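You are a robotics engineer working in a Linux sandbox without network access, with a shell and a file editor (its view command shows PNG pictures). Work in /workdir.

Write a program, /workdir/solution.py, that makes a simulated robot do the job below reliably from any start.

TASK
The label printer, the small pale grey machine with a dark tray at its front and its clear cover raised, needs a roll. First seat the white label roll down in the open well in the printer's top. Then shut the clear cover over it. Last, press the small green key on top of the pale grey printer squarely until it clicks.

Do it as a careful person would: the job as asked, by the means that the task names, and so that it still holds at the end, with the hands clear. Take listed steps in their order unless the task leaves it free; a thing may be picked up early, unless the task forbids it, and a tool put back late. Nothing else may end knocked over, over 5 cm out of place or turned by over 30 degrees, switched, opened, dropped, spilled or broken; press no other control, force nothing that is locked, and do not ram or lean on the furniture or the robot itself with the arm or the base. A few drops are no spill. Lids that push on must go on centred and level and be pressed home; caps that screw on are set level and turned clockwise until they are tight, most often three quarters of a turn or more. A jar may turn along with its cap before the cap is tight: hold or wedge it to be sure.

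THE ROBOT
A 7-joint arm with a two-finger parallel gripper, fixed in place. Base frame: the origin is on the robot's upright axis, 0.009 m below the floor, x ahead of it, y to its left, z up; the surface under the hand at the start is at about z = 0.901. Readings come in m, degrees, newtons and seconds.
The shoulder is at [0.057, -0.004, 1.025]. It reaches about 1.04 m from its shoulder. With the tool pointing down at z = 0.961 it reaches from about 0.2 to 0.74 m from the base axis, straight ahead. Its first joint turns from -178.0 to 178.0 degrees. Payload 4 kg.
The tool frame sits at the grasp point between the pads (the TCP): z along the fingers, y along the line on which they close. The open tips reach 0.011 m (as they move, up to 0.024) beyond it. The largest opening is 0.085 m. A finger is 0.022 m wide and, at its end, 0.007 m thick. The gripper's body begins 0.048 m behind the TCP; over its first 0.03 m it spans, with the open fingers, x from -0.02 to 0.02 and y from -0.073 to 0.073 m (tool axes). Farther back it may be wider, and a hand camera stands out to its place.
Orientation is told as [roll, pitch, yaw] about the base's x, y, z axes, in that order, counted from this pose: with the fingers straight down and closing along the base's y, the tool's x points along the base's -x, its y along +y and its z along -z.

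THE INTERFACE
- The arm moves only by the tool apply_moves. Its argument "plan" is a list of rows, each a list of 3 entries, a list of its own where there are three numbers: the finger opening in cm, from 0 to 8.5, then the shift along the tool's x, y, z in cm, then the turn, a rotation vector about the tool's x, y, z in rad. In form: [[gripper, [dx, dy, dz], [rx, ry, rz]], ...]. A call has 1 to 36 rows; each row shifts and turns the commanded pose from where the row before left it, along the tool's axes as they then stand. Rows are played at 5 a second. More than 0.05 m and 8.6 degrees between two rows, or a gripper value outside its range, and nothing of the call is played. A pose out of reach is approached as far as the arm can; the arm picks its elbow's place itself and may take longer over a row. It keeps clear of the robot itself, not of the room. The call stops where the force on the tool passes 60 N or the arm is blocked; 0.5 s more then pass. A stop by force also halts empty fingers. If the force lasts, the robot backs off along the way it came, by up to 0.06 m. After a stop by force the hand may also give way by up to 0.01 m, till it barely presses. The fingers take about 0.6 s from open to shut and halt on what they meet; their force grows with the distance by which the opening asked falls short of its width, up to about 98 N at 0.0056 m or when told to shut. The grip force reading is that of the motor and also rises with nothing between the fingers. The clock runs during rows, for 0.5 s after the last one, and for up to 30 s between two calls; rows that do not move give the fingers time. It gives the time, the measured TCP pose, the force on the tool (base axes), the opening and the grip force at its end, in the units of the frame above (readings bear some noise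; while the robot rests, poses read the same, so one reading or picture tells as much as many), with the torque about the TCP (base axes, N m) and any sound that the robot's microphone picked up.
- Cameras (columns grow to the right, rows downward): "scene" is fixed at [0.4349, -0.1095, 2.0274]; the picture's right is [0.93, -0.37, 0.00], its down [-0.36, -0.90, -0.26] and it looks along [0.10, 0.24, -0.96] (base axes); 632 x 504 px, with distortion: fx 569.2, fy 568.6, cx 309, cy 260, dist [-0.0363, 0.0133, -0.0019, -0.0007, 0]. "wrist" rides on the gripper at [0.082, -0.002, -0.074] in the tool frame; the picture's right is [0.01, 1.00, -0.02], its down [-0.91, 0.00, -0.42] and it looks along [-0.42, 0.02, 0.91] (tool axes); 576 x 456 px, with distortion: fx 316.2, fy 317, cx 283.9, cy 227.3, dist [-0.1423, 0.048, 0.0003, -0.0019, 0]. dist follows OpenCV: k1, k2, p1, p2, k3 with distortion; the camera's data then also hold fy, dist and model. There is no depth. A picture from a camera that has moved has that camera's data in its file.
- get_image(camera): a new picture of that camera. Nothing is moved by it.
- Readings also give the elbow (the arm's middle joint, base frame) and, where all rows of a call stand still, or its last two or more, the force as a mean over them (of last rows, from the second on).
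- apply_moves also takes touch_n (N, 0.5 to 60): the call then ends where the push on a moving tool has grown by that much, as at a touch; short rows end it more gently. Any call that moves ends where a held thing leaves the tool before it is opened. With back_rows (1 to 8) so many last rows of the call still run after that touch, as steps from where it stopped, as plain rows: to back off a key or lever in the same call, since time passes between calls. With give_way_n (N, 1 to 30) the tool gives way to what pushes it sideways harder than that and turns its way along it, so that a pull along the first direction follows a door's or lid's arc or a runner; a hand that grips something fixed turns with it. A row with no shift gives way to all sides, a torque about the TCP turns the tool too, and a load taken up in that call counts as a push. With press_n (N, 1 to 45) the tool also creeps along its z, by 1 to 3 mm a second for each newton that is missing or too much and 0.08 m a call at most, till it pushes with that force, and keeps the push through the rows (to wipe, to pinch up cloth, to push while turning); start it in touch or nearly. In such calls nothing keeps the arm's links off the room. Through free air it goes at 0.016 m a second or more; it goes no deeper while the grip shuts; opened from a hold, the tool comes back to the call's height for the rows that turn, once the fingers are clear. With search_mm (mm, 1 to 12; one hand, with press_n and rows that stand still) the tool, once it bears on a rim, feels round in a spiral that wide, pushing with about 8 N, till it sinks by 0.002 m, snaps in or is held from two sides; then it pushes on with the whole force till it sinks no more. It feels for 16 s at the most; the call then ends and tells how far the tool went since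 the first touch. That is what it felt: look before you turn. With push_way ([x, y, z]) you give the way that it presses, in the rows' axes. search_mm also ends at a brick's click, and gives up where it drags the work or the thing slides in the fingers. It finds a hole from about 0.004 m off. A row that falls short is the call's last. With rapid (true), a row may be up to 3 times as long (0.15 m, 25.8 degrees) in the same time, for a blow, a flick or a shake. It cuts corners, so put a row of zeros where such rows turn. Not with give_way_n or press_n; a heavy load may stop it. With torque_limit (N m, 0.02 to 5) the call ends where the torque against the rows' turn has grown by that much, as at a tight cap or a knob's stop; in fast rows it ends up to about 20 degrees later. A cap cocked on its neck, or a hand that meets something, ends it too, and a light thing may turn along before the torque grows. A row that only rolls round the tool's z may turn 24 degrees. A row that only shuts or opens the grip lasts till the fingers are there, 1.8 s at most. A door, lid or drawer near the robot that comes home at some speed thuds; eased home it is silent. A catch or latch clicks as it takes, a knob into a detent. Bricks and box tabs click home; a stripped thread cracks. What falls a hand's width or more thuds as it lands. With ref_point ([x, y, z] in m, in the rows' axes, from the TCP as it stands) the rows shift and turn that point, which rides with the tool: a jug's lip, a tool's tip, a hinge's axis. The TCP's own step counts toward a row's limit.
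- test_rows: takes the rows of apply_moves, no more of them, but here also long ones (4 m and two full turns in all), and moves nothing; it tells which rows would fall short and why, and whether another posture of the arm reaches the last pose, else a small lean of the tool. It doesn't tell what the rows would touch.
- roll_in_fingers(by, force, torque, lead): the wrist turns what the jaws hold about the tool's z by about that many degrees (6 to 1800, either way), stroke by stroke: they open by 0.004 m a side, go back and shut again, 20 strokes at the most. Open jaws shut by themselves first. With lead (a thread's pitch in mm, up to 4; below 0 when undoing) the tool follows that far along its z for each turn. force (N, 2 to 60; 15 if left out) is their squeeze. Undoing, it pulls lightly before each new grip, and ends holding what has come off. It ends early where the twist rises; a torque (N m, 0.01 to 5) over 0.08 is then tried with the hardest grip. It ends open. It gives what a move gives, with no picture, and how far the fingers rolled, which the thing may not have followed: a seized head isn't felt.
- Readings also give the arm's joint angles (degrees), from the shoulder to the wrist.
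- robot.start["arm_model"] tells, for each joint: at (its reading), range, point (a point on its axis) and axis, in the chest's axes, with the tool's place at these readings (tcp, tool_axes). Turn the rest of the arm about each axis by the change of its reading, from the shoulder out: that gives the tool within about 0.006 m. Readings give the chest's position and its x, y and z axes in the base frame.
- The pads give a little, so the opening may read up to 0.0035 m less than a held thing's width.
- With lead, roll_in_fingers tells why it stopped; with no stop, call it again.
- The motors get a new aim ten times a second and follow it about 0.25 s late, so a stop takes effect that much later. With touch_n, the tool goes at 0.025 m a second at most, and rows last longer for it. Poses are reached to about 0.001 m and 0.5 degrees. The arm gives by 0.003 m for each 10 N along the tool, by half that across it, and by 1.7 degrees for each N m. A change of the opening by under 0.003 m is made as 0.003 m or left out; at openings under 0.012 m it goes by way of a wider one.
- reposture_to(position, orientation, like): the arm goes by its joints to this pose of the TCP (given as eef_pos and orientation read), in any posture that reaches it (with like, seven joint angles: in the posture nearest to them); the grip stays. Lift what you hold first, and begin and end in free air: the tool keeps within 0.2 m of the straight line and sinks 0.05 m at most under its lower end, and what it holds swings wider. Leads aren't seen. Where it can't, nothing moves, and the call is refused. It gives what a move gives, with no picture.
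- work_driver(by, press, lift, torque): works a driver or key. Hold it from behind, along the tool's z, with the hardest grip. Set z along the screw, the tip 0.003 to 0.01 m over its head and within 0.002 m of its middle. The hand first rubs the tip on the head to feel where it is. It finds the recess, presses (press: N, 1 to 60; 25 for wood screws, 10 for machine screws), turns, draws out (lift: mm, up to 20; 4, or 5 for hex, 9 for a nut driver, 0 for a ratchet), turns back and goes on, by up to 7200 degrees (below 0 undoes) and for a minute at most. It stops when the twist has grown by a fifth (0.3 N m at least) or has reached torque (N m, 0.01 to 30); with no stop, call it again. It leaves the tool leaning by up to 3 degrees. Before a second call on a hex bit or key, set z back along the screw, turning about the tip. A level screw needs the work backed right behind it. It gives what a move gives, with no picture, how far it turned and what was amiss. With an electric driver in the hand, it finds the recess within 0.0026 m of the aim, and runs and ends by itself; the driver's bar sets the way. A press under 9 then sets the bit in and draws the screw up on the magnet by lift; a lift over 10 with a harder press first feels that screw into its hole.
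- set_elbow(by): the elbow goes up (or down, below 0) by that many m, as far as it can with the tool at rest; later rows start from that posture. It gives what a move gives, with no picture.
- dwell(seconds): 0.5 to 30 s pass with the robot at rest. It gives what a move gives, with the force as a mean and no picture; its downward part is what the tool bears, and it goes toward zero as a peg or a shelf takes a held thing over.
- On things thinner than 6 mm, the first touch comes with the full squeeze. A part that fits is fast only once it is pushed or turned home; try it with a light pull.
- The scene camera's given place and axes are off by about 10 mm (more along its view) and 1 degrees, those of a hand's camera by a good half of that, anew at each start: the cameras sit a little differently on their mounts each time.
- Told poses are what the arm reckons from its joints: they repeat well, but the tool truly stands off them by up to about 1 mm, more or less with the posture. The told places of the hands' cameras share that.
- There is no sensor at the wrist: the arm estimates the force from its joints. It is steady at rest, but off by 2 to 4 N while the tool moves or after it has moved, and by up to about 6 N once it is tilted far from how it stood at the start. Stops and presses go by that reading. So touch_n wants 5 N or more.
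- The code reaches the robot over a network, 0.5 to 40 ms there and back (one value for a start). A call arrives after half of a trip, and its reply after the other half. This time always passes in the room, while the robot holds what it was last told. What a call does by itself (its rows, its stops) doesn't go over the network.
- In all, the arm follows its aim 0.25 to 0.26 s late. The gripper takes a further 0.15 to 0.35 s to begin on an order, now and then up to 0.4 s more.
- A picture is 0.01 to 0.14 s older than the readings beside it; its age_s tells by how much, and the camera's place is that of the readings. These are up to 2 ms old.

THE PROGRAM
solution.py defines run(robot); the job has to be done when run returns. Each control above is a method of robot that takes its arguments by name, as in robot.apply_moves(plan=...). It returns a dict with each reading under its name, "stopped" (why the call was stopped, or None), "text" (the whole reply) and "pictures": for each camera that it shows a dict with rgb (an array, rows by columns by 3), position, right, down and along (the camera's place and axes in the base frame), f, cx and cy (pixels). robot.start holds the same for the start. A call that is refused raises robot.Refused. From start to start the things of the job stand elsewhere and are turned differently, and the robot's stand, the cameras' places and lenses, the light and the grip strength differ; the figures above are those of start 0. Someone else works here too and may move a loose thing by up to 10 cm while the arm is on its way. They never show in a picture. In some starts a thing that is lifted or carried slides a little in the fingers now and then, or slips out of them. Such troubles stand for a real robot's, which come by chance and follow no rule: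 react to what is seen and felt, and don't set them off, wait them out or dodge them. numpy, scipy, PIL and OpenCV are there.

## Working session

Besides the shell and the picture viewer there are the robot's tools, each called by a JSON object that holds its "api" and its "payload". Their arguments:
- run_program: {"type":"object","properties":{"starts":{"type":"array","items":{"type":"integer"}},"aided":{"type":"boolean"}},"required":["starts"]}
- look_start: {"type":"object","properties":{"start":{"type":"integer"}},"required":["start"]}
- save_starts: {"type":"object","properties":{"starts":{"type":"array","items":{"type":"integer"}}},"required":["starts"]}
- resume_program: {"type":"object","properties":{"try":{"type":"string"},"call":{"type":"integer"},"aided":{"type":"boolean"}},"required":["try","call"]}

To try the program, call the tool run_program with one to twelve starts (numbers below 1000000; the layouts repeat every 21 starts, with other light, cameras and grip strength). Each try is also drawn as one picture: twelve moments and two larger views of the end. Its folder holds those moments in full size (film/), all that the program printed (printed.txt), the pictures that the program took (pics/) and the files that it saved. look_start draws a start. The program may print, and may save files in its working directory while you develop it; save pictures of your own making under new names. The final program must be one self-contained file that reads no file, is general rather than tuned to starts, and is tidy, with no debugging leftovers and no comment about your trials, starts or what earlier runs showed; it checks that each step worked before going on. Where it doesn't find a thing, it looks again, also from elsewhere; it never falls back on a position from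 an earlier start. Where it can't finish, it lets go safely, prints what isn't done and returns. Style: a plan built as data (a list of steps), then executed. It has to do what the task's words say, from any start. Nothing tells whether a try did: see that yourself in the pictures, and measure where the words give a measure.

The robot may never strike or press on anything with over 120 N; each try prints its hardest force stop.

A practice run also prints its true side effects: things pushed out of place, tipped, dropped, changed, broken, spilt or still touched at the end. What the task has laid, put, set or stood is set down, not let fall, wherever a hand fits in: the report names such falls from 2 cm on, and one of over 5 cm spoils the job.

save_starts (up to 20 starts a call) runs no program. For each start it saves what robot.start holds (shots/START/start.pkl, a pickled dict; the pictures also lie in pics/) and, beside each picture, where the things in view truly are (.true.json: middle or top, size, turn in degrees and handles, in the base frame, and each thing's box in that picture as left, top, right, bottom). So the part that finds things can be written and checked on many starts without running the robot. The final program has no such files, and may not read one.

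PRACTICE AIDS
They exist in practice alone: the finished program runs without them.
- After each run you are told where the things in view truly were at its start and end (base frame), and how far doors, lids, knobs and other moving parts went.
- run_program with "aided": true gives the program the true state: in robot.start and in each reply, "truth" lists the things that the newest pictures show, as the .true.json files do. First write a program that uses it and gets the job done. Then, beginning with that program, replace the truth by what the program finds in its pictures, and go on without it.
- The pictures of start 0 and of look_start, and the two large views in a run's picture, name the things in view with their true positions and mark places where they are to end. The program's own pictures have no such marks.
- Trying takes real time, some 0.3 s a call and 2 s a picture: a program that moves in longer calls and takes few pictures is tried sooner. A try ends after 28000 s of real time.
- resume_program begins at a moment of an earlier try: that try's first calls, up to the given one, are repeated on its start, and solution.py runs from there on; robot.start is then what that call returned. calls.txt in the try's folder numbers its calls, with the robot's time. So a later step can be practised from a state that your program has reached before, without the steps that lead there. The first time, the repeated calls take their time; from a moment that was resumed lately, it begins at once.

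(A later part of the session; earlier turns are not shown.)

View /workdir/pics/m0.png

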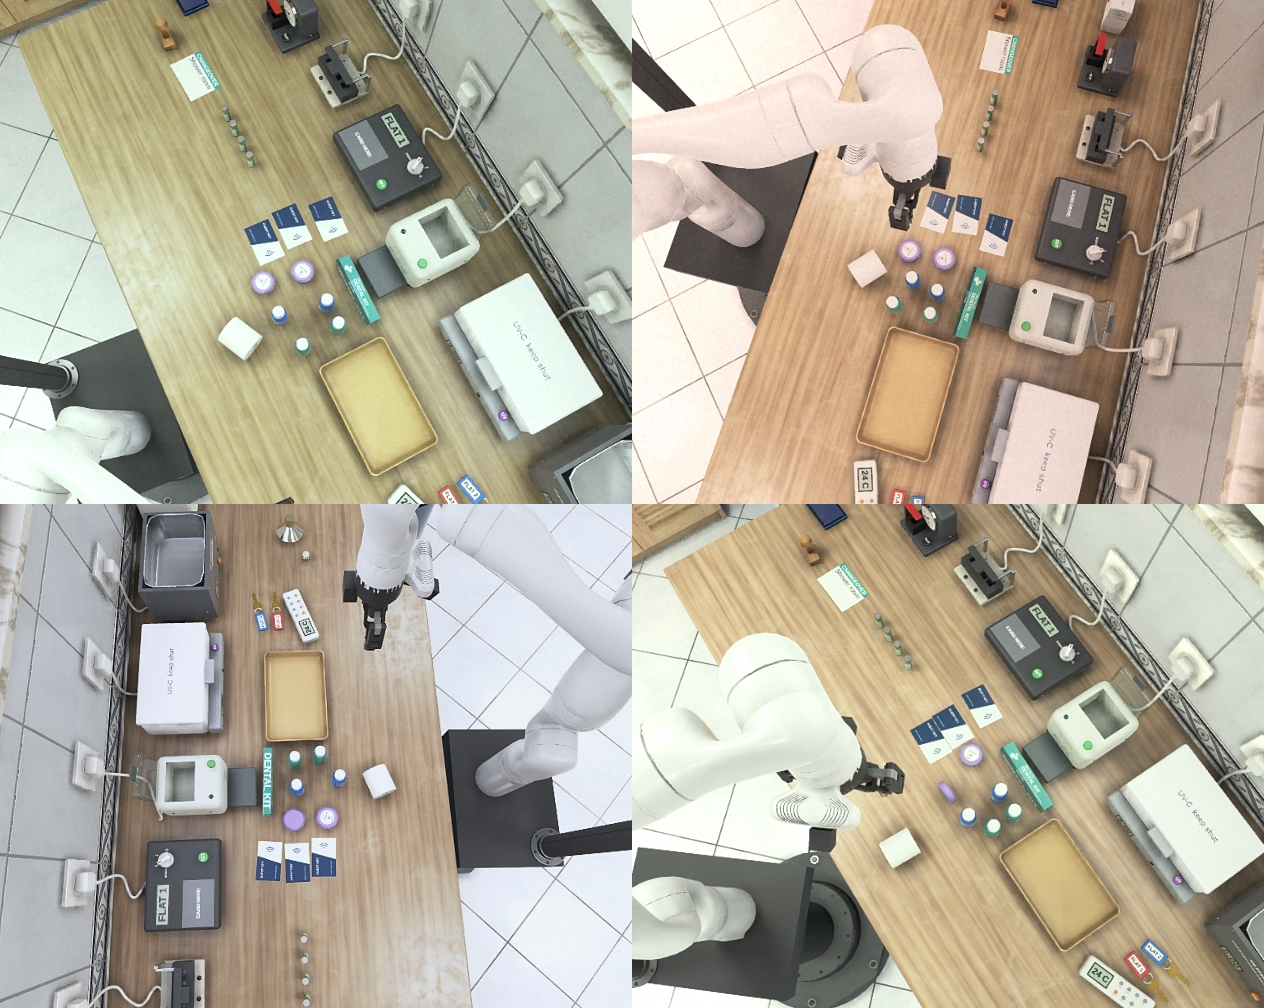

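View /workdir/pics/m2.png

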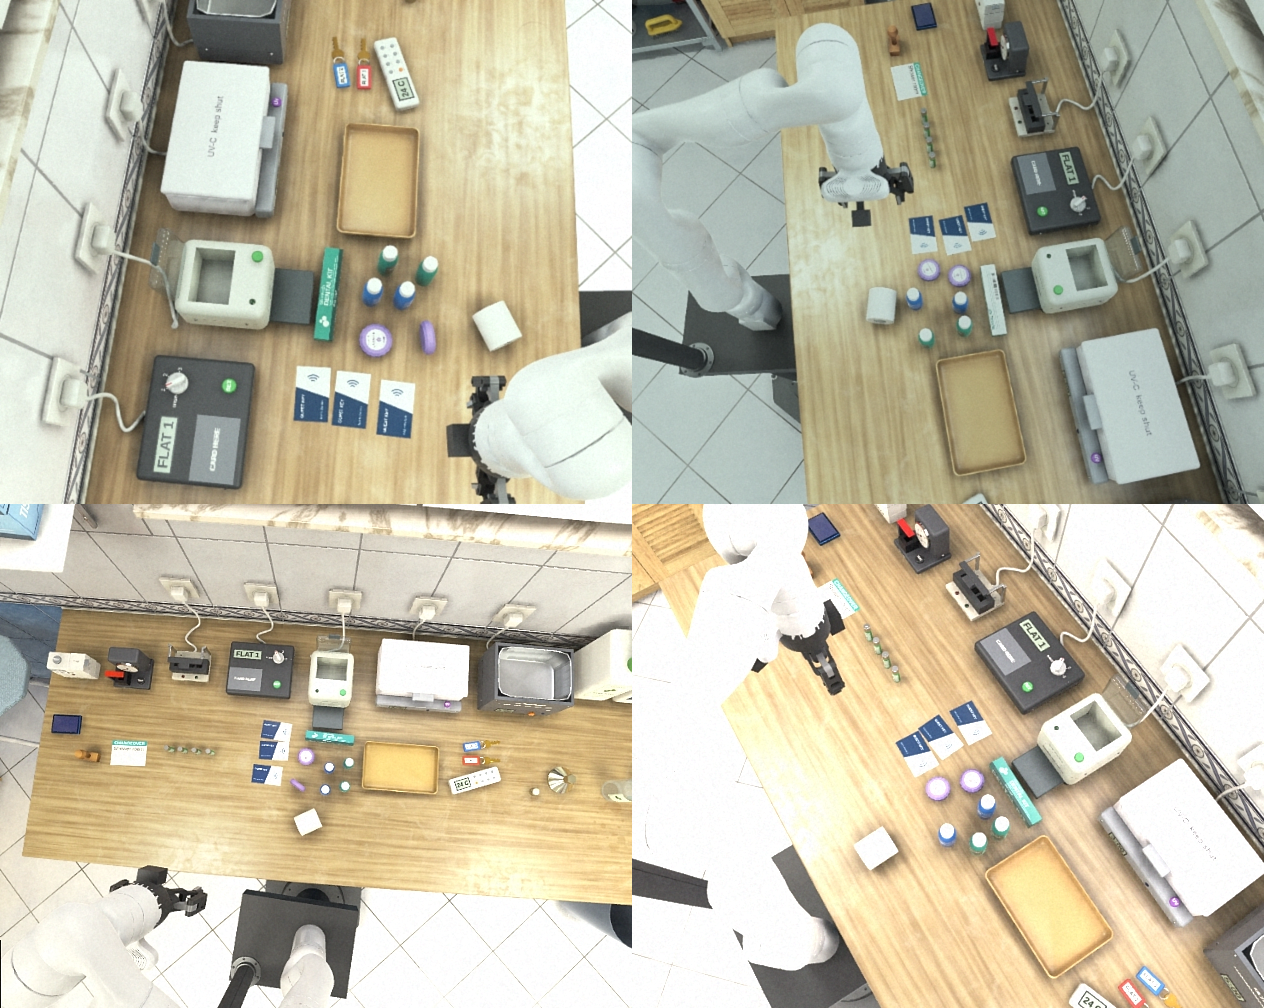

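View /workdir/pics/m3.png

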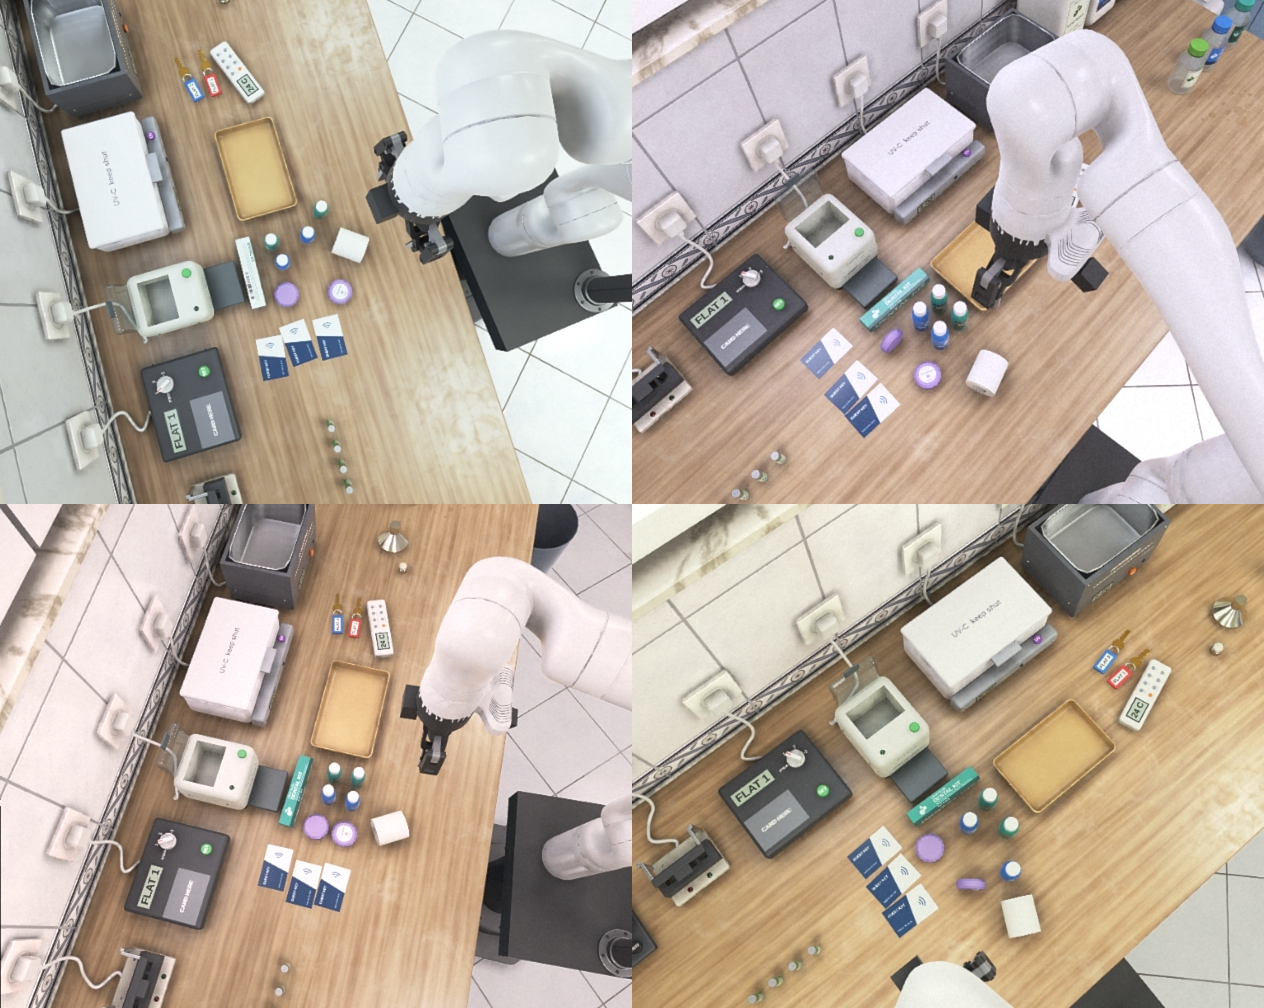

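View /workdir/pics/m4.png

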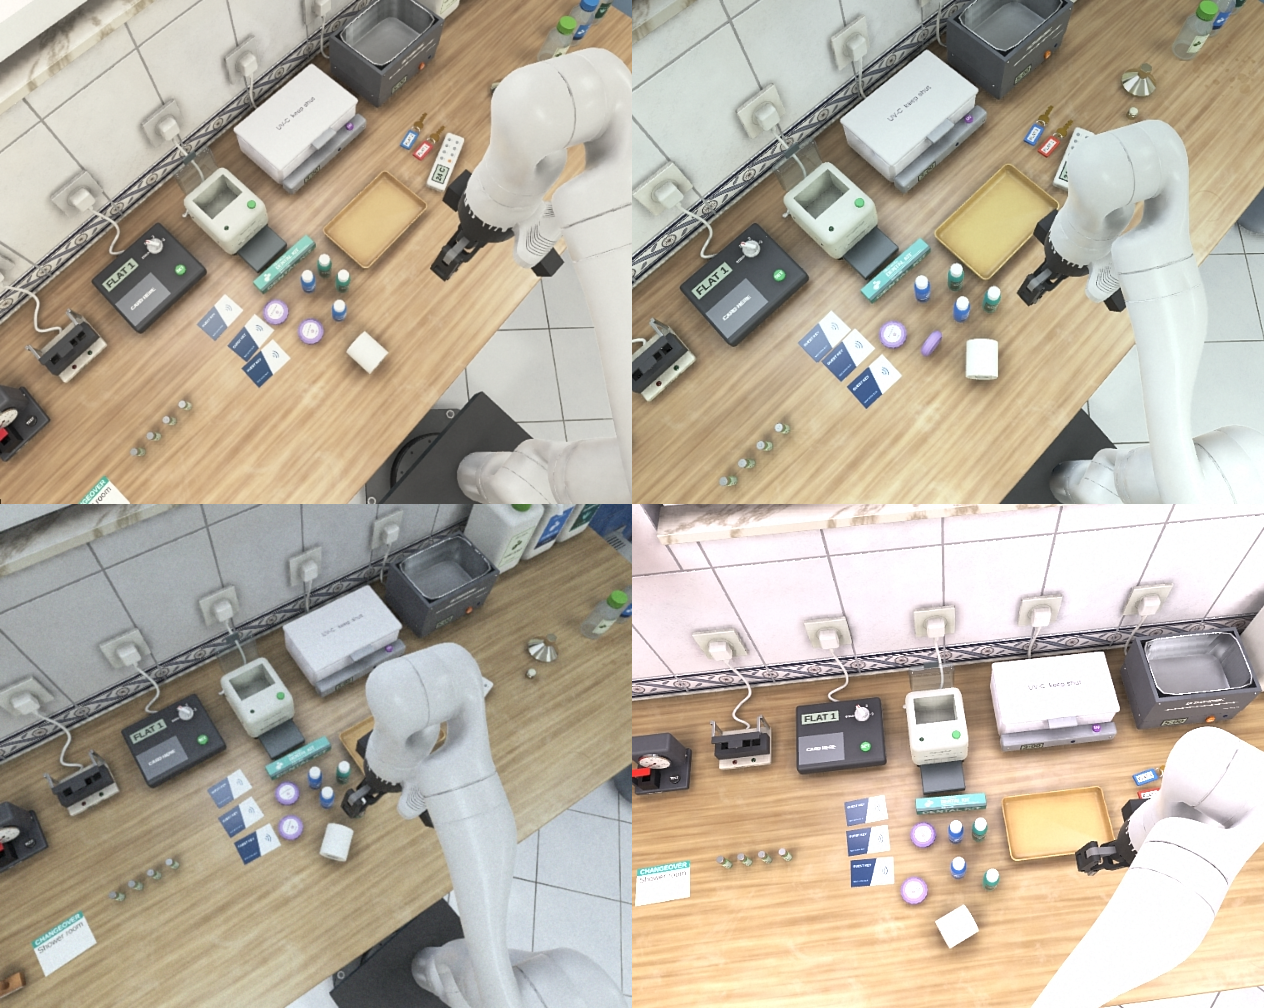

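```bash
cd /workdir; python3 -c "
import pickle,numpy as np
np.set_printoptions(precision=4,suppress=True,linewidth=200)
for s in range(20):
    d=pickle.load(open(f'shots/{s}/start.pkl','rb'))
    w=d['pictures']['wrist']; sc=d['pictures']['scene']
    R=np.array(d['arm_model']['tool_axes'])
    print(s,d['joint angles'],R@(w['position']-d['eef_pos']),R@w['along'],w['f'],w['rgb'].shape,sc['f'],sc['rgb'].shape)
print(d['arm_model'])
from PIL import Image
im=Image.new('RGB',(576*2,456*2))
for i,s in enumerate([1,4,12,14]):
    im.paste(Image.open(f'shots/{s}/pics/000_wrist.png'),((i%2)*576,(i//2)*456))
im.save('pics/w.png')
"
```

```text
0 [-38.6, 15.2, 4.6, 58.8, -1.3, 106.1, -137.3] [ 0.082  -0.0027 -0.0744] [-0.4192  0.0252  0.9075] 316.2 (456, 576, 3) 569.2 (504, 632, 3)
1 [-38.0, 26.3, -73.5, 80.6, 25.1, 91.3, 146.9] [ 0.0833  0.0017 -0.0735] [-0.4797  0.0494  0.876 ] 302.4 (456, 576, 3) 520.1 (504, 632, 3)
2 [-10.5, 13.0, 26.2, 77.0, -5.8, 91.3, -144.1] [ 0.0781 -0.0006 -0.0766] [-0.4113 -0.024   0.9112] 338.0 (456, 576, 3) 463.3 (504, 632, 3)
3 [-53.6, 3.2, 0.9, 84.5, -0.1, 92.3, -125.5] [ 0.0785  0.0016 -0.0744] [-0.3603  0.0251  0.9325] 265.8 (456, 576, 3) 569.9 (504, 632, 3)
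4 [121.2, -32.1, 64.7, 76.0, 32.1, 115.1, 134.5] [ 0.0766  0.0034 -0.0746] [-0.4082 -0.0245  0.9126] 290.0 (456, 576, 3) 656.4 (504, 632, 3)
5 [-14.7, 1.7, 22.9, 78.7, -0.7, 99.7, -142.5] [ 0.0783  0.0045 -0.0764] [-0.3843  0.0058  0.9232] 325.6 (456, 576, 3) 656.4 (504, 632, 3)
6 [-34.9, 13.9, 12.3, 69.9, -2.9, 96.5, -133.5] [ 0.0752  0.0021 -0.076 ] [-0.4049  0.0004  0.9144] 260.7 (456, 576, 3) 540.4 (504, 632, 3)
7 [-36.9, 14.8, 6.1, 60.5, -1.6, 104.8, -137.6] [ 0.0792 -0.0009 -0.0723] [-0.4604  0.0308  0.8871] 321.9 (456, 576, 3) 568.4 (504, 632, 3)
8 [11.3, 13.1, -22.1, 63.7, 5.0, 104.1, 148.4] [ 0.0783 -0.0057 -0.0779] [-0.4823 -0.0144  0.8758] 275.3 (456, 576, 3) 676.3 (504, 632, 3)
9 [-68.6, 8.6, 15.6, 62.5, -2.3, 109.2, -96.7] [ 0.0773 -0.0008 -0.0776] [-0.4134  0.0043  0.9106] 321.3 (456, 576, 3) 487.0 (504, 632, 3)
10 [54.6, 4.2, 3.3, 71.0, -0.2, 104.6, 128.6] [ 0.0864  0.0009 -0.0797] [-0.4742  0.0661  0.878 ] 341.0 (456, 576, 3) 392.8 (504, 632, 3)
11 [47.7, 15.2, 2.1, 61.0, -0.5, 103.9, 134.2] [ 0.0819  0.0039 -0.0729] [-0.4368 -0.0079  0.8995] 267.5 (456, 576, 3) 537.5 (504, 632, 3)
12 [0.1, 0.6, 16.4, 80.6, -0.2, 98.8, -163.8] [ 0.0833 -0.006  -0.0733] [-0.4104 -0.0313  0.9115] 317.5 (456, 576, 3) 535.2 (504, 632, 3)
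13 [0.8, 0.8, 17.6, 78.5, 0.1, 100.8, -162.9] [ 0.0815  0.0036 -0.0791] [-0.4356  0.0109  0.9001] 267.9 (456, 576, 3) 575.9 (504, 632, 3)
14 [20.8, 7.3, 37.7, 87.4, -4.5, 86.9, -163.1] [ 0.079   0.0027 -0.076 ] [-0.469  -0.0382  0.8824] 317.3 (456, 576, 3) 513.3 (504, 632, 3)
15 [15.8, 1.6, -13.5, 84.6, 0.4, 93.8, 150.9] [ 0.0765  0.0032 -0.0754] [-0.3776  0.0603  0.9239] 331.2 (456, 576, 3) 622.2 (504, 632, 3)
16 [0.8, 1.4, 27.3, 75.7, -0.7, 103.1, -153.7] [ 0.0766 -0.003  -0.0731] [-0.4974  0.0258  0.8672] 334.3 (456, 576, 3) 536.1 (504, 632, 3)
17 [17.0, 3.1, 38.4, 66.2, -2.0, 111.3, -159.2] [ 0.0833 -0.002  -0.0756] [-0.3596  0.0287  0.9326] 342.1 (456, 576, 3) 536.6 (504, 632, 3)
18 [71.8, 5.5, 90.3, 72.1, -5.6, 107.8, -163.2] [ 0.0831 -0.0043 -0.0747] [-0.4092 -0.0065  0.9125] 358.6 (456, 576, 3) 466.0 (504, 632, 3)
19 [-9.0, 13.5, 32.1, 79.8, -7.2, 88.6, -139.5] [ 0.0782  0.0056 -0.0801] [-0.5008 -0.0558  0.8638] 319.0 (456, 576, 3) 543.7 (504, 632, 3)
{'at': [-8.98, 13.55, 32.09, 79.8, -7.2, 88.64, -139.52], 'range': [[-175.0, 175.0], [-126.0, 126.0], [-175.0, 175.0], [2.0, 145.0], [-175.0, 175.0], [-117.0, 117.0], [-175.0, 175.0]], 'point': [[0.06, 0.0, -0.1284], [0.0592, -0.0053, 0.0], [0.1068, -0.0193, 0.2045], [0.1596, -0.0222, 0.4083], [0.3221, -0.1527, 0.4027], [0.4027, -0.2214, 0.4002], [0.403, -0.2212, 0.2328]], 'axis': [[0.0, 0.0, 1.0], [0.1561, 0.9877, 0.0], [-0.2313, 0.0366, -0.9722], [0.6424, 0.7562, -0.1244], [-0.76, 0.6495, 0.0231], [0.6497, 0.7602, 0.0008], [-0.001, -0.0003, 1.0]], 'slides': [False, False, False, False, False, False, False], 'tcp': [0.4031, -0.2212, 0.0907], 'tool_axes': [[-1.0, 0.0006, -0.001], [0.0006, 1.0, 0.0003], [0.001, 0.0003, -1.0]]}
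```

View /workdir/pics/w.png

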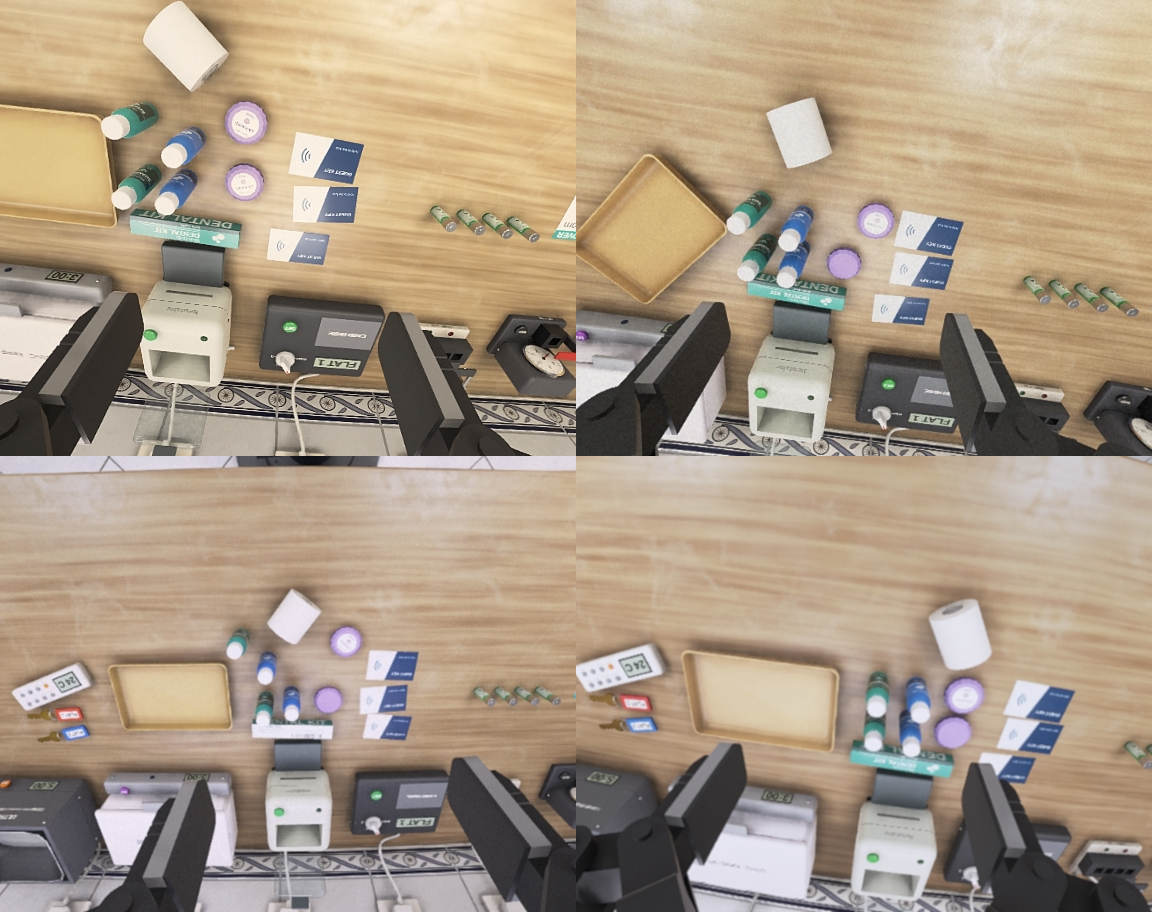

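```bash
cd /workdir; mkdir -p dev; cat > dev/base.py <<'E'
import numpy as np, cv2, pickle
from scipy.spatial.transform import Rotation as Rot
from scipy.optimize import least_squares
np.set_printoptions(precision=4,suppress=True,linewidth=200)
DOWN=np.diag([-1.,1,-1])
def rz(a): return Rot.from_euler('z',a,degrees=True).as_matrix()
def ry(a): return Rot.from_euler('y',a,degrees=True).as_matrix()
def rx(a): return Rot.from_euler('x',a,degrees=True).as_matrix()
def att(head,lean): return rz(head)@ry(-lean)@rz(180)@DOWN
def pose(r): return np.array(r['eef_pos'],float), Rot.from_euler('xyz',r['orientation'],degrees=True).as_matrix()@DOWN
def rpy(R): return Rot.from_matrix(R@DOWN).as_euler('xyz',degrees=True)
class Kin:
    def __init__(s,start):
        m=start['arm_model']; s.at=np.array(m['at']); s.rng=np.array(m['range'])
        c=np.array(start['chest position'])
        s.pt=np.array(m['point'])+c; s.ax=np.array(m['axis']); s.ax/=np.linalg.norm(s.ax,axis=1)[:,None]
        s.tcp=np.array(m['tcp'])+c; s.R=np.array(m['tool_axes']).T
    def fk(s,q):
        p,R=s.tcp,s.R
        Ts=Rot.from_rotvec(s.ax*np.radians(q-s.at)[:,None]).as_matrix()
        for i in range(6,-1,-1):
            p=Ts[i]@(p-s.pt[i])+s.pt[i]; R=Ts[i]@R
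        return p,R
    def ik(s,p,R,q0=None):
        if q0 is None:
            d=p-s.pt[0]; q0=np.array([np.degrees(np.arctan2(d[1],d[0])),20,0,70,0,70,0.])
        def f(q):
            a,B=s.fk(q)
            return np.r_[(a-p)*100,Rot.from_matrix(B@R.T).as_rotvec()*30,q[2]*.01]
        o=least_squares(f,q0,bounds=(s.rng[:,0],s.rng[:,1]))
        return o.x,np.linalg.norm(o.fun[:6])/100
class Arm:
    def __init__(s,robot):
        s.r=robot; s.last=robot.start; s.log=[robot.start]
        s.kin=Kin(robot.start) if 'arm_model' in robot.start else None
    def note(s,r,tag):
        s.last=r; s.log.append(r)
        print(tag,'|',r['text'].replace('\n','; ').split('; elbow')[0],'|',r['text'].split('chest axes')[-1][55:].replace('\n','; '),r['stopped'],list(r.get('pictures',{})))
        return r
    def rows(s,ways,g,step=.03,turn=8):
        p,R=pose(s.last); out=[]
        for P,Q in ways:
            rv=Rot.from_matrix(R.T@Q).as_rotvec()
            n=max(1,int(np.ceil(max(np.linalg.norm(P-p)/step,np.degrees(np.linalg.norm(rv))/turn))))
            d=(P-p)/n
            for i in range(n):
                out.append([g,list(R.T@d*100),list(rv/n)]); R=R@Rot.from_rotvec(rv/n).as_matrix()
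            p=P
        return out
    def go(s,ways,g,step=.03,turn=8,**k):
        rows=s.rows(ways,g,step,turn)
        for i in range(0,len(rows),36):
            r=s.note(s.r.apply_moves(plan=rows[i:i+36],**k),'go %s'%np.array(ways[-1][0]))
            if r['stopped']: break
        return r
    def rep(s,p,R,q0=None):
        q,e=s.kin.ik(p,R,q0); print('ik',q,e)
        return s.note(s.r.reposture_to(position=list(map(float,p)),orientation=list(rpy(R)),like=list(q)),'rep')
    def pic(s,c='wrist'):
        r=s.r.get_image(camera=c); s.log.append(r); return r
    def save(s): pickle.dump(s.log,open('log.pkl','wb'))
def truth(r):
    t=r['truth']
    if isinstance(t,dict): t=t.get('things',t)
    return {x['name']:x for x in t}
E
cat > dev/e1.py <<'E'
def run(robot):
    a=Arm(robot)
    try:
        print(robot.start['truth'])
        T=truth(robot.start)
        roll=np.array(T['label roll']['centre']); well=np.array(T['label roll well']['top']); h=T['label roll well']['yaw']+90
        a.rep(roll+[0,0,.25],att(10,10))
        r=a.pic(); print(r.keys(), r['text'])
        u=rz(h)@[1,0,0]
        a.go([(well-u*.16+[0,0,.25],att(h,45))],8.5); a.pic()
        a.go([(well-u*.05+[0,0,.13],att(h,45))],8.5); a.pic(); a.pic('scene')
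        a.go([(well-u*.07+[0,0,.12],att(h,70))],8.5); a.pic()
        a.go([(well-u*.07+[0,-.08,.12],att(h+40,60))],8.5); a.pic()
        a.go([(well-u*.26+[0,0,.25],att(h,45))],8.5)
        a.go([(np.array([.53,-.03,1.68]),att(0,95))],6.4); a.pic('scene')
        a.go([(np.array([.53,-.03,1.68]),att(0,95)@rz(14))],6.4); a.pic('scene')
        a.go([(np.array([.53,-.03,1.68]),att(0,95)@rz(14))],0); a.pic('scene')
        a.go([(np.array([.53,-.03,1.68]),att(0,95)@rz(-76))],6.4); a.pic('scene')
    finally: a.save()
E
cat dev/base.py dev/e1.py > solution.py
python3 -c "
import sys; sys.path.insert(0,'dev')
from base import *
d=pickle.load(open('shots/0/start.pkl','rb')); k=Kin(d)
for p,l in (([.806,.11,.99],45),([.806,.11,.99],20),([.806,.11,1.1],45),([.89,.11,1.12],45),([.89,.11,1.12],55),([.742,.068,1.04],0),([.742,.068,1.04],8),([.53,-.03,1.68],95)):
    print(p,l,k.ik(np.array(p),att(5,l)))
"
```

```text
[0.806, 0.11, 0.99] 45 (array([  9.6195,  37.9051,   0.    ,  80.206 ,  11.0743,  17.2815, -13.8523]), np.float64(1.7955779356580745e-13))
[0.806, 0.11, 0.99] 20 (array([ 8.8162, 52.5542,  0.    , 37.4397,  1.3945, 70.0491, -4.0623]), np.float64(1.5886900974028172e-13))
[0.806, 0.11, 1.1] 45 (array([ 9.62  , 32.6856,  0.    , 68.3691,  5.8322, 34.173 , -8.098 ]), np.float64(1.0504579958929908e-15))
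[0.89, 0.11, 1.12] 45 (array([ 8.3205, 46.5144,  0.    , 39.0519,  3.0952, 49.5198, -4.3571]), np.float64(3.03770628446373e-13))
[0.89, 0.11, 1.12] 55 (array([ 8.5169, 40.512 ,  0.    , 58.1534,  6.474 , 26.5279, -7.8121]), np.float64(8.33406594067545e-15))
[0.742, 0.068, 1.04] 0 (array([  5.6461,  63.3535,   4.2793,   2.    ,  -4.2118, 112.4183,  -0.4851]), np.float64(0.016993196719338938))
[0.742, 0.068, 1.04] 8 (array([ 5.6151, 52.8128,  0.    , 24.8412,  0.0917, 94.3432, -0.6037]), np.float64(1.1057699251216162e-14))
[0.53, -0.03, 1.68] 95 (array([-19.6812,  -8.2037,   0.    ,  55.9551, -37.3926,  43.2237,  26.8305]), np.float64(4.947915726766615e-13))
```

{"api": "run_program", "payload": {"starts": [0], "aided": true}}

```text
start 0: the program ran to its end; ended at 30 s after 20 calls; force stops 0; side effects: none; picture: runs/002_start0/film.png
truly, at the start (base frame, m): label roll middle [0.369, 0.075, 0.929], turned -59.0 degrees; label roll well top [0.806, 0.11, 0.945], turned -85.0 degrees; label roll cover middle [0.861, 0.115, 1.05], turned to 91.5 degrees (shut 0.0, open 100.0); print key middle [0.742, 0.068, 1.009], slid to -0.0 (shut 0.0, open 0.003); air conditioner remote middle [0.57, -0.37, 0.911], turned -65.0 degrees; guest tray middle [0.571, -0.14, 0.913], turned -85.0 degrees; guest shampoo bottle middle [0.477, 0.014, 0.944], turned -88.0 degrees; flat one key fob middle [0.63, -0.354, 0.905], turned to 0.0 degrees (shut -100.0, open 100.0); flat one key middle [0.639, -0.411, 0.903], turned -81.0 degrees; flat two key fob middle [0.673, -0.351, 0.905], turned to 0.0 degrees (shut -100.0, open 100.0); guest shampoo bottle middle [0.555, 0.026, 0.944], turned -89.0 degrees
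truly, at the end (base frame, m): label roll well top [0.806, 0.11, 0.945], turned -85.0 degrees; label roll cover middle [0.861, 0.115, 1.05], turned to 91.5 degrees (shut 0.0, open 100.0); print key middle [0.742, 0.068, 1.009], slid to -0.0 (shut 0.0, open 0.003)
truly, parts that move: label roll cover turns from 0 (shut) to 100 (open) degrees: 91.5 at the start, 91.5 to 91.5 on the way, 91.5 at the end; print key slides from 0 (shut) to 3 (open) mm: -0 at the start, -0 to -0 on the way, -0 at the end; flat one key fob turns from -100 (shut) to 100 (open) degrees: 0 at the start, 0 to 0 on the way, 0 at the end; flat two key fob turns from -100 (shut) to 100 (open) degrees: 0 at the start, 0 to 0 on the way, 0 at the end; card write key slides from 0 (shut) to 3 (open) mm: -0 at the start, -0 to -0 on the way, -0 at the end; flat number dial turns from 0 (shut) to 180 (open) degrees: 60 at the start, 60 to 60 on the way, 60 at the end; uv box lid turns from 0 (shut) to 92 (open) degrees: -0 at the start, -0 to -0 on the way, -0 at the end
pictures']) taken
go [0.6466 0.0961 1.195 ] | t: 10.0; eef_pos: [0.6476, 0.0952, 1.1955]; orientation: [0.1, 45.0, -175.0]; force: [1.0, -1.9, 1.0]; ft_torque: [0.09, 0.0, 0.09]; gripper_width: 0.0851; grasp_force: 0.0; joint angles: [10.5, 8.8, -1.3, 86.0, 7.7, 40.7, -10.5] | 1.0]] None []
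go [0.7562 0.1056 1.075 ] | t: 11.8; eef_pos: [0.7564, 0.1058, 1.0752]; orientation: [0.0, 45.1, -175.2]; force: [0.7, -2.0, 1.2]; ft_torque: [0.15, -0.01, 0.07]; gripper_width: 0.0851; grasp_force: 0.2; joint angles: [11.6, 26.8, 2.2, 83.1, 6.2, 25.3, -9.7] |  None []
go [0.7363 0.1039 1.065 ] | t: 13.3; eef_pos: [0.7352, 0.1036, 1.065]; orientation: [-0.8, 69.9, -175.3]; force: [-0.4, -1.7, -1.0]; ft_torque: [-0.08, -0.31, 0.11]; gripper_width: 0.0851; grasp_force: 0.0; joint angles: [27.7, 26.4, 22.9, 112.7, 4.5, -27.4, -14.2] |  None []
go [0.7363 0.0239 1.065 ] | t: 16.0; eef_pos: [0.7353, 0.024, 1.0652]; orientation: [0.7, 59.8, -134.5]; force: [0.5, -1.7, 1.6]; ft_torque: [-0.15, 0.14, 0.05]; gripper_width: 0.0851; grasp_force: 0.2; joint angles: [-19.3, 34.3, -0.8, 84.4, 108.7, -54.2, -74.2] |  None []
go [0.547  0.0873 1.195 ] | t: 20.5; eef_pos: [0.5481, 0.0876, 1.1957]; orientation: [-0.4, 45.1, -175.7]; force: [0.6, -1.7, 0.9]; ft_torque: [0.01, -0.08, 0.05]; gripper_width: 0.0851; grasp_force: 0.0; joint angles: [88.6, 36.6, 126.1, 101.6, 119.4, -67.4, -134.3] | 1.0]] None []
go [ 0.53 -0.03  1.68] | t: 24.4; eef_pos: [0.5308, -0.0292, 1.6799]; orientation: [178.2, 85.2, -1.6]; force: [0.5, -1.7, -0.4]; ft_torque: [-0.28, -0.19, 0.03]; gripper_width: 0.064; grasp_force: 0.1; joint angles: [90.4, 17.3, 148.0, 57.1, 105.7, -59.7, -143.1] |  None []
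go [ 0.53 -0.03  1.68] | t: 25.4; eef_pos: [0.5304, -0.0301, 1.6796]; orientation: [-110.6, 75.2, 70.0]; force: [-0.7, -3.2, 0.0]; ft_torque: [-0.34, -0.15, 0.21]; gripper_width: 0.064; grasp_force: 0.1; joint angles: [89.0, 18.0, 148.2, 57.8, 103.9, -60.0, -156.4] |  None []
go [ 0.53 -0.03  1.68] | t: 26.8; eef_pos: [0.5298, -0.0294, 1.68]; orientation: [-108.5, 75.1, 72.1]; force: [0.6, -1.4, 1.4]; ft_torque: [-0.31, -0.07, -0.05]; gripper_width: 0.0; grasp_force: 70.1; joint angles: [90.2, 17.5, 148.2, 56.9, 105.8, -59.8, -157.8] |  None []
go [ 0.53 -0.03  1.68] | t: 29.7; eef_pos: [0.5294, -0.029, 1.6801]; orientation: [95.3, 13.8, -88.8]; force: [0.1, -1.6, -0.2]; ft_torque: [-0.27, -0.14, 0.01]; gripper_width: 0.0644; grasp_force: 0.0; joint angles: [96.5, 16.5, 149.6, 57.7, 109.9, -56.6, -67.5] |  None []
```

```bash
cd /workdir; ls runs/002_start0 runs/002_start0/pics; head -c 2500 runs/002_start0/printed.txt | tail -c 900; cat runs/002_start0/calls.txt | head -8; cat > dev/mont.py <<'E'
import sys
from PIL import Image
out,cols,scale=sys.argv[1],int(sys.argv[2]),float(sys.argv[3])
ims=[]
for f in sys.argv[4:]:
    if ':' in f:
        f,b=f.split(':'); im=Image.open(f).crop(tuple(map(int,b.split(','))))
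    else: im=Image.open(f)
    ims.append(im.resize((int(im.width*scale),int(im.height*scale)),Image.BICUBIC))
w=max(i.width for i in ims);h=max(i.height for i in ims)
M=Image.new('RGB',(w*cols,h*((len(ims)+cols-1)//cols)))
for k,i in enumerate(ims): M.paste(i,(k%cols*w,k//cols*h))
M.save(out)
E
python3 dev/mont.py pics/a.png 3 1 runs/002_start0/pics/*wrist.png
```

```text
runs/002_start0:
calls.txt
film
film.png
log.pkl
pics
printed.txt
solution.py

runs/002_start0/pics:
000_scene.json
000_scene.png
000_wrist.json
000_wrist.png
003_wrist.json
003_wrist.png
005_wrist.json
005_wrist.png
007_wrist.json
007_wrist.png
008_scene.json
008_scene.png
010_wrist.json
010_wrist.png
012_wrist.json
012_wrist.png
016_scene.json
016_scene.png
018_scene.json
018_scene.png
020_scene.json
020_scene.png
022_scene.json
022_scene.png
est shampoo bottle', 'centre': [0.555, 0.026, 0.944], 'size': [0.03, 0.03, 0.085], 'yaw': -89.0, 'tilt': 0, 'foot_top_z': [0.901, 0.986]}]
ik [14.0786 -6.469  -0.     89.0279  0.7147 87.4628 -4.053 ] 7.526902026363579e-16
rep | t: 7.4; eef_pos: [0.369, 0.0754, 1.1793]; orientation: [0.0, 9.9, -169.9]; force: [0.5, -2.2, 0.9]; ft_torque: [0.32, -0.04, -0.1]; gripper_width: 0.0851; grasp_force: 0.1; joint angles: [11.0, -6.3, -2.6, 88.8, 0.3, 87.7, -3.4] |  None []
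dict_keys(['stopped', 'text', 'taken', 'truth', 'pictures']) taken
go [0.6466 0.0961 1.195 ] | t: 10.0; eef_pos: [0.6476, 0.0952, 1.1955]; orientation: [0.1, 45.0, -175.0]; force: [1.0, -1.9, 1.0]; ft_torque: [0.09, 0.0, 0.09]; gripper_width: 0.0851; grasp_force: 0.0; joint angles: [10.5, 8.8, -1.3, 86.0, 7.7, 40.7, -10.5] | 1.0]] None []
go [0.7562 0.1056 1.075 ] | t: 11.8; eef_pos: [0.7564, 0.1058, 1.0752]; orientation: [0.0, 1 7.4 s reposture_to
2 7.5 s get_image
3 10.0 s apply_moves
4 10.0 s get_image
5 11.8 s apply_moves
6 11.8 s get_image
7 11.8 s get_image
8 13.3 s apply_moves
```

View /workdir/pics/a.png

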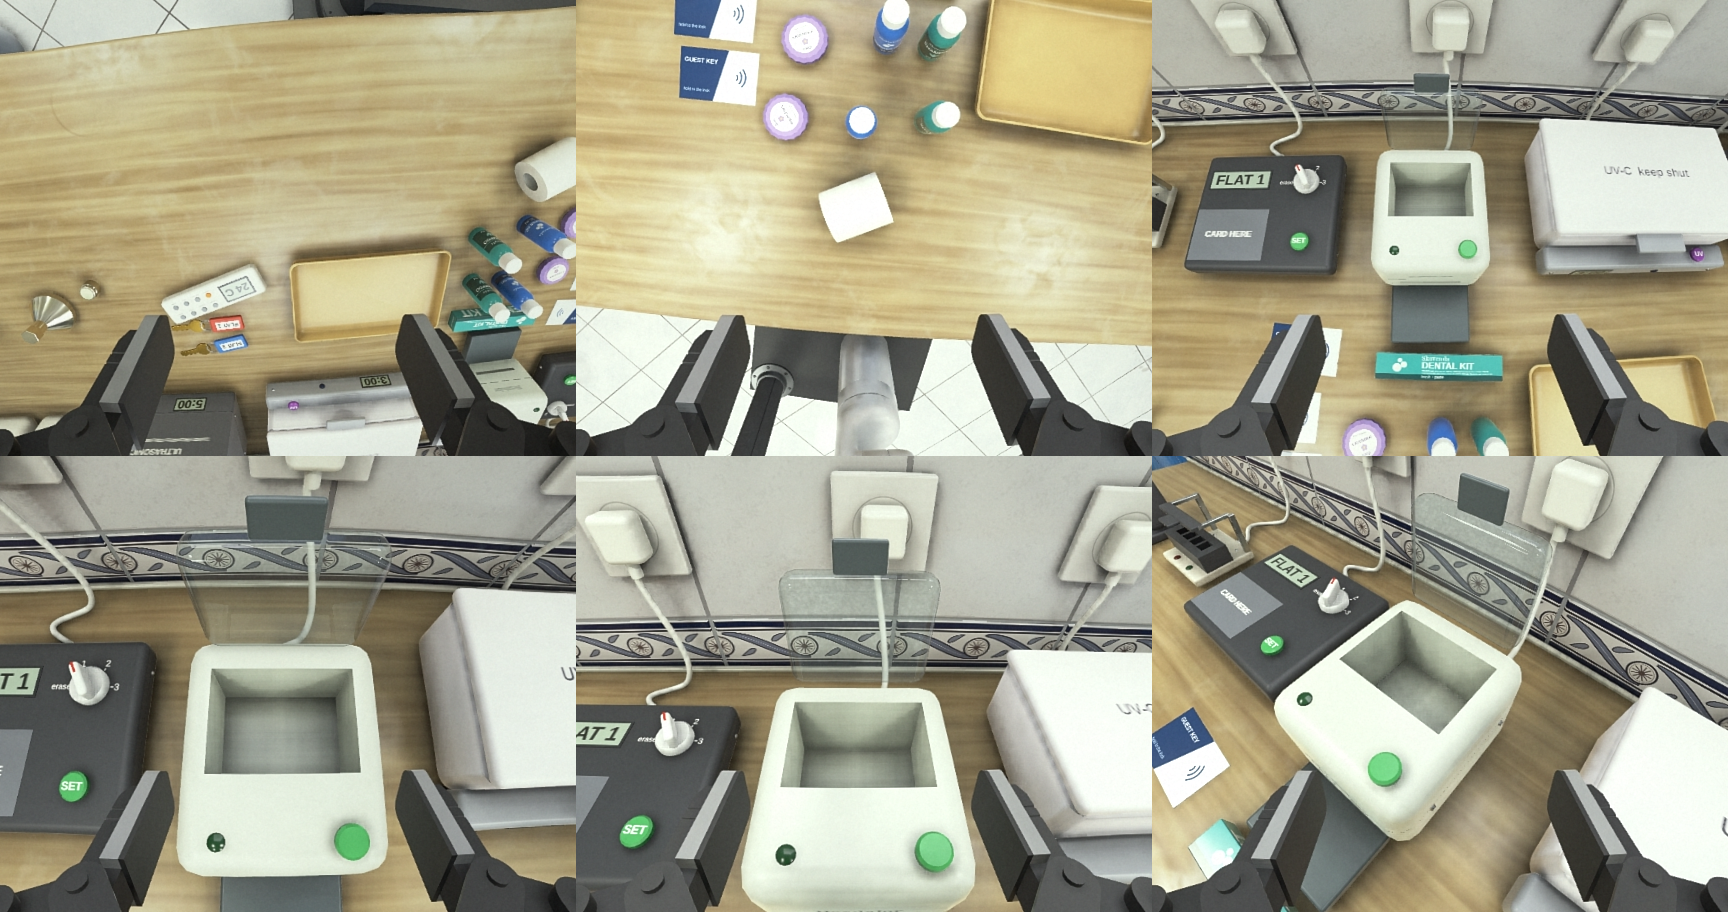

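```bash
cd /workdir; P=runs/002_start0/pics; python3 dev/mont.py pics/a.png 2 1.3 $P/008_scene.png $P/018_scene.png $P/020_scene.png $P/022_scene.png; ls runs/002_start0/film
```

```text
00_0s.png
01_7s.png
02_7s.png
03_12s.png
04_20s.png
05_24s.png
06_24s.png
07_25s.png
08_27s.png
09_30s.png
10_30s.png
11_30s.png
```

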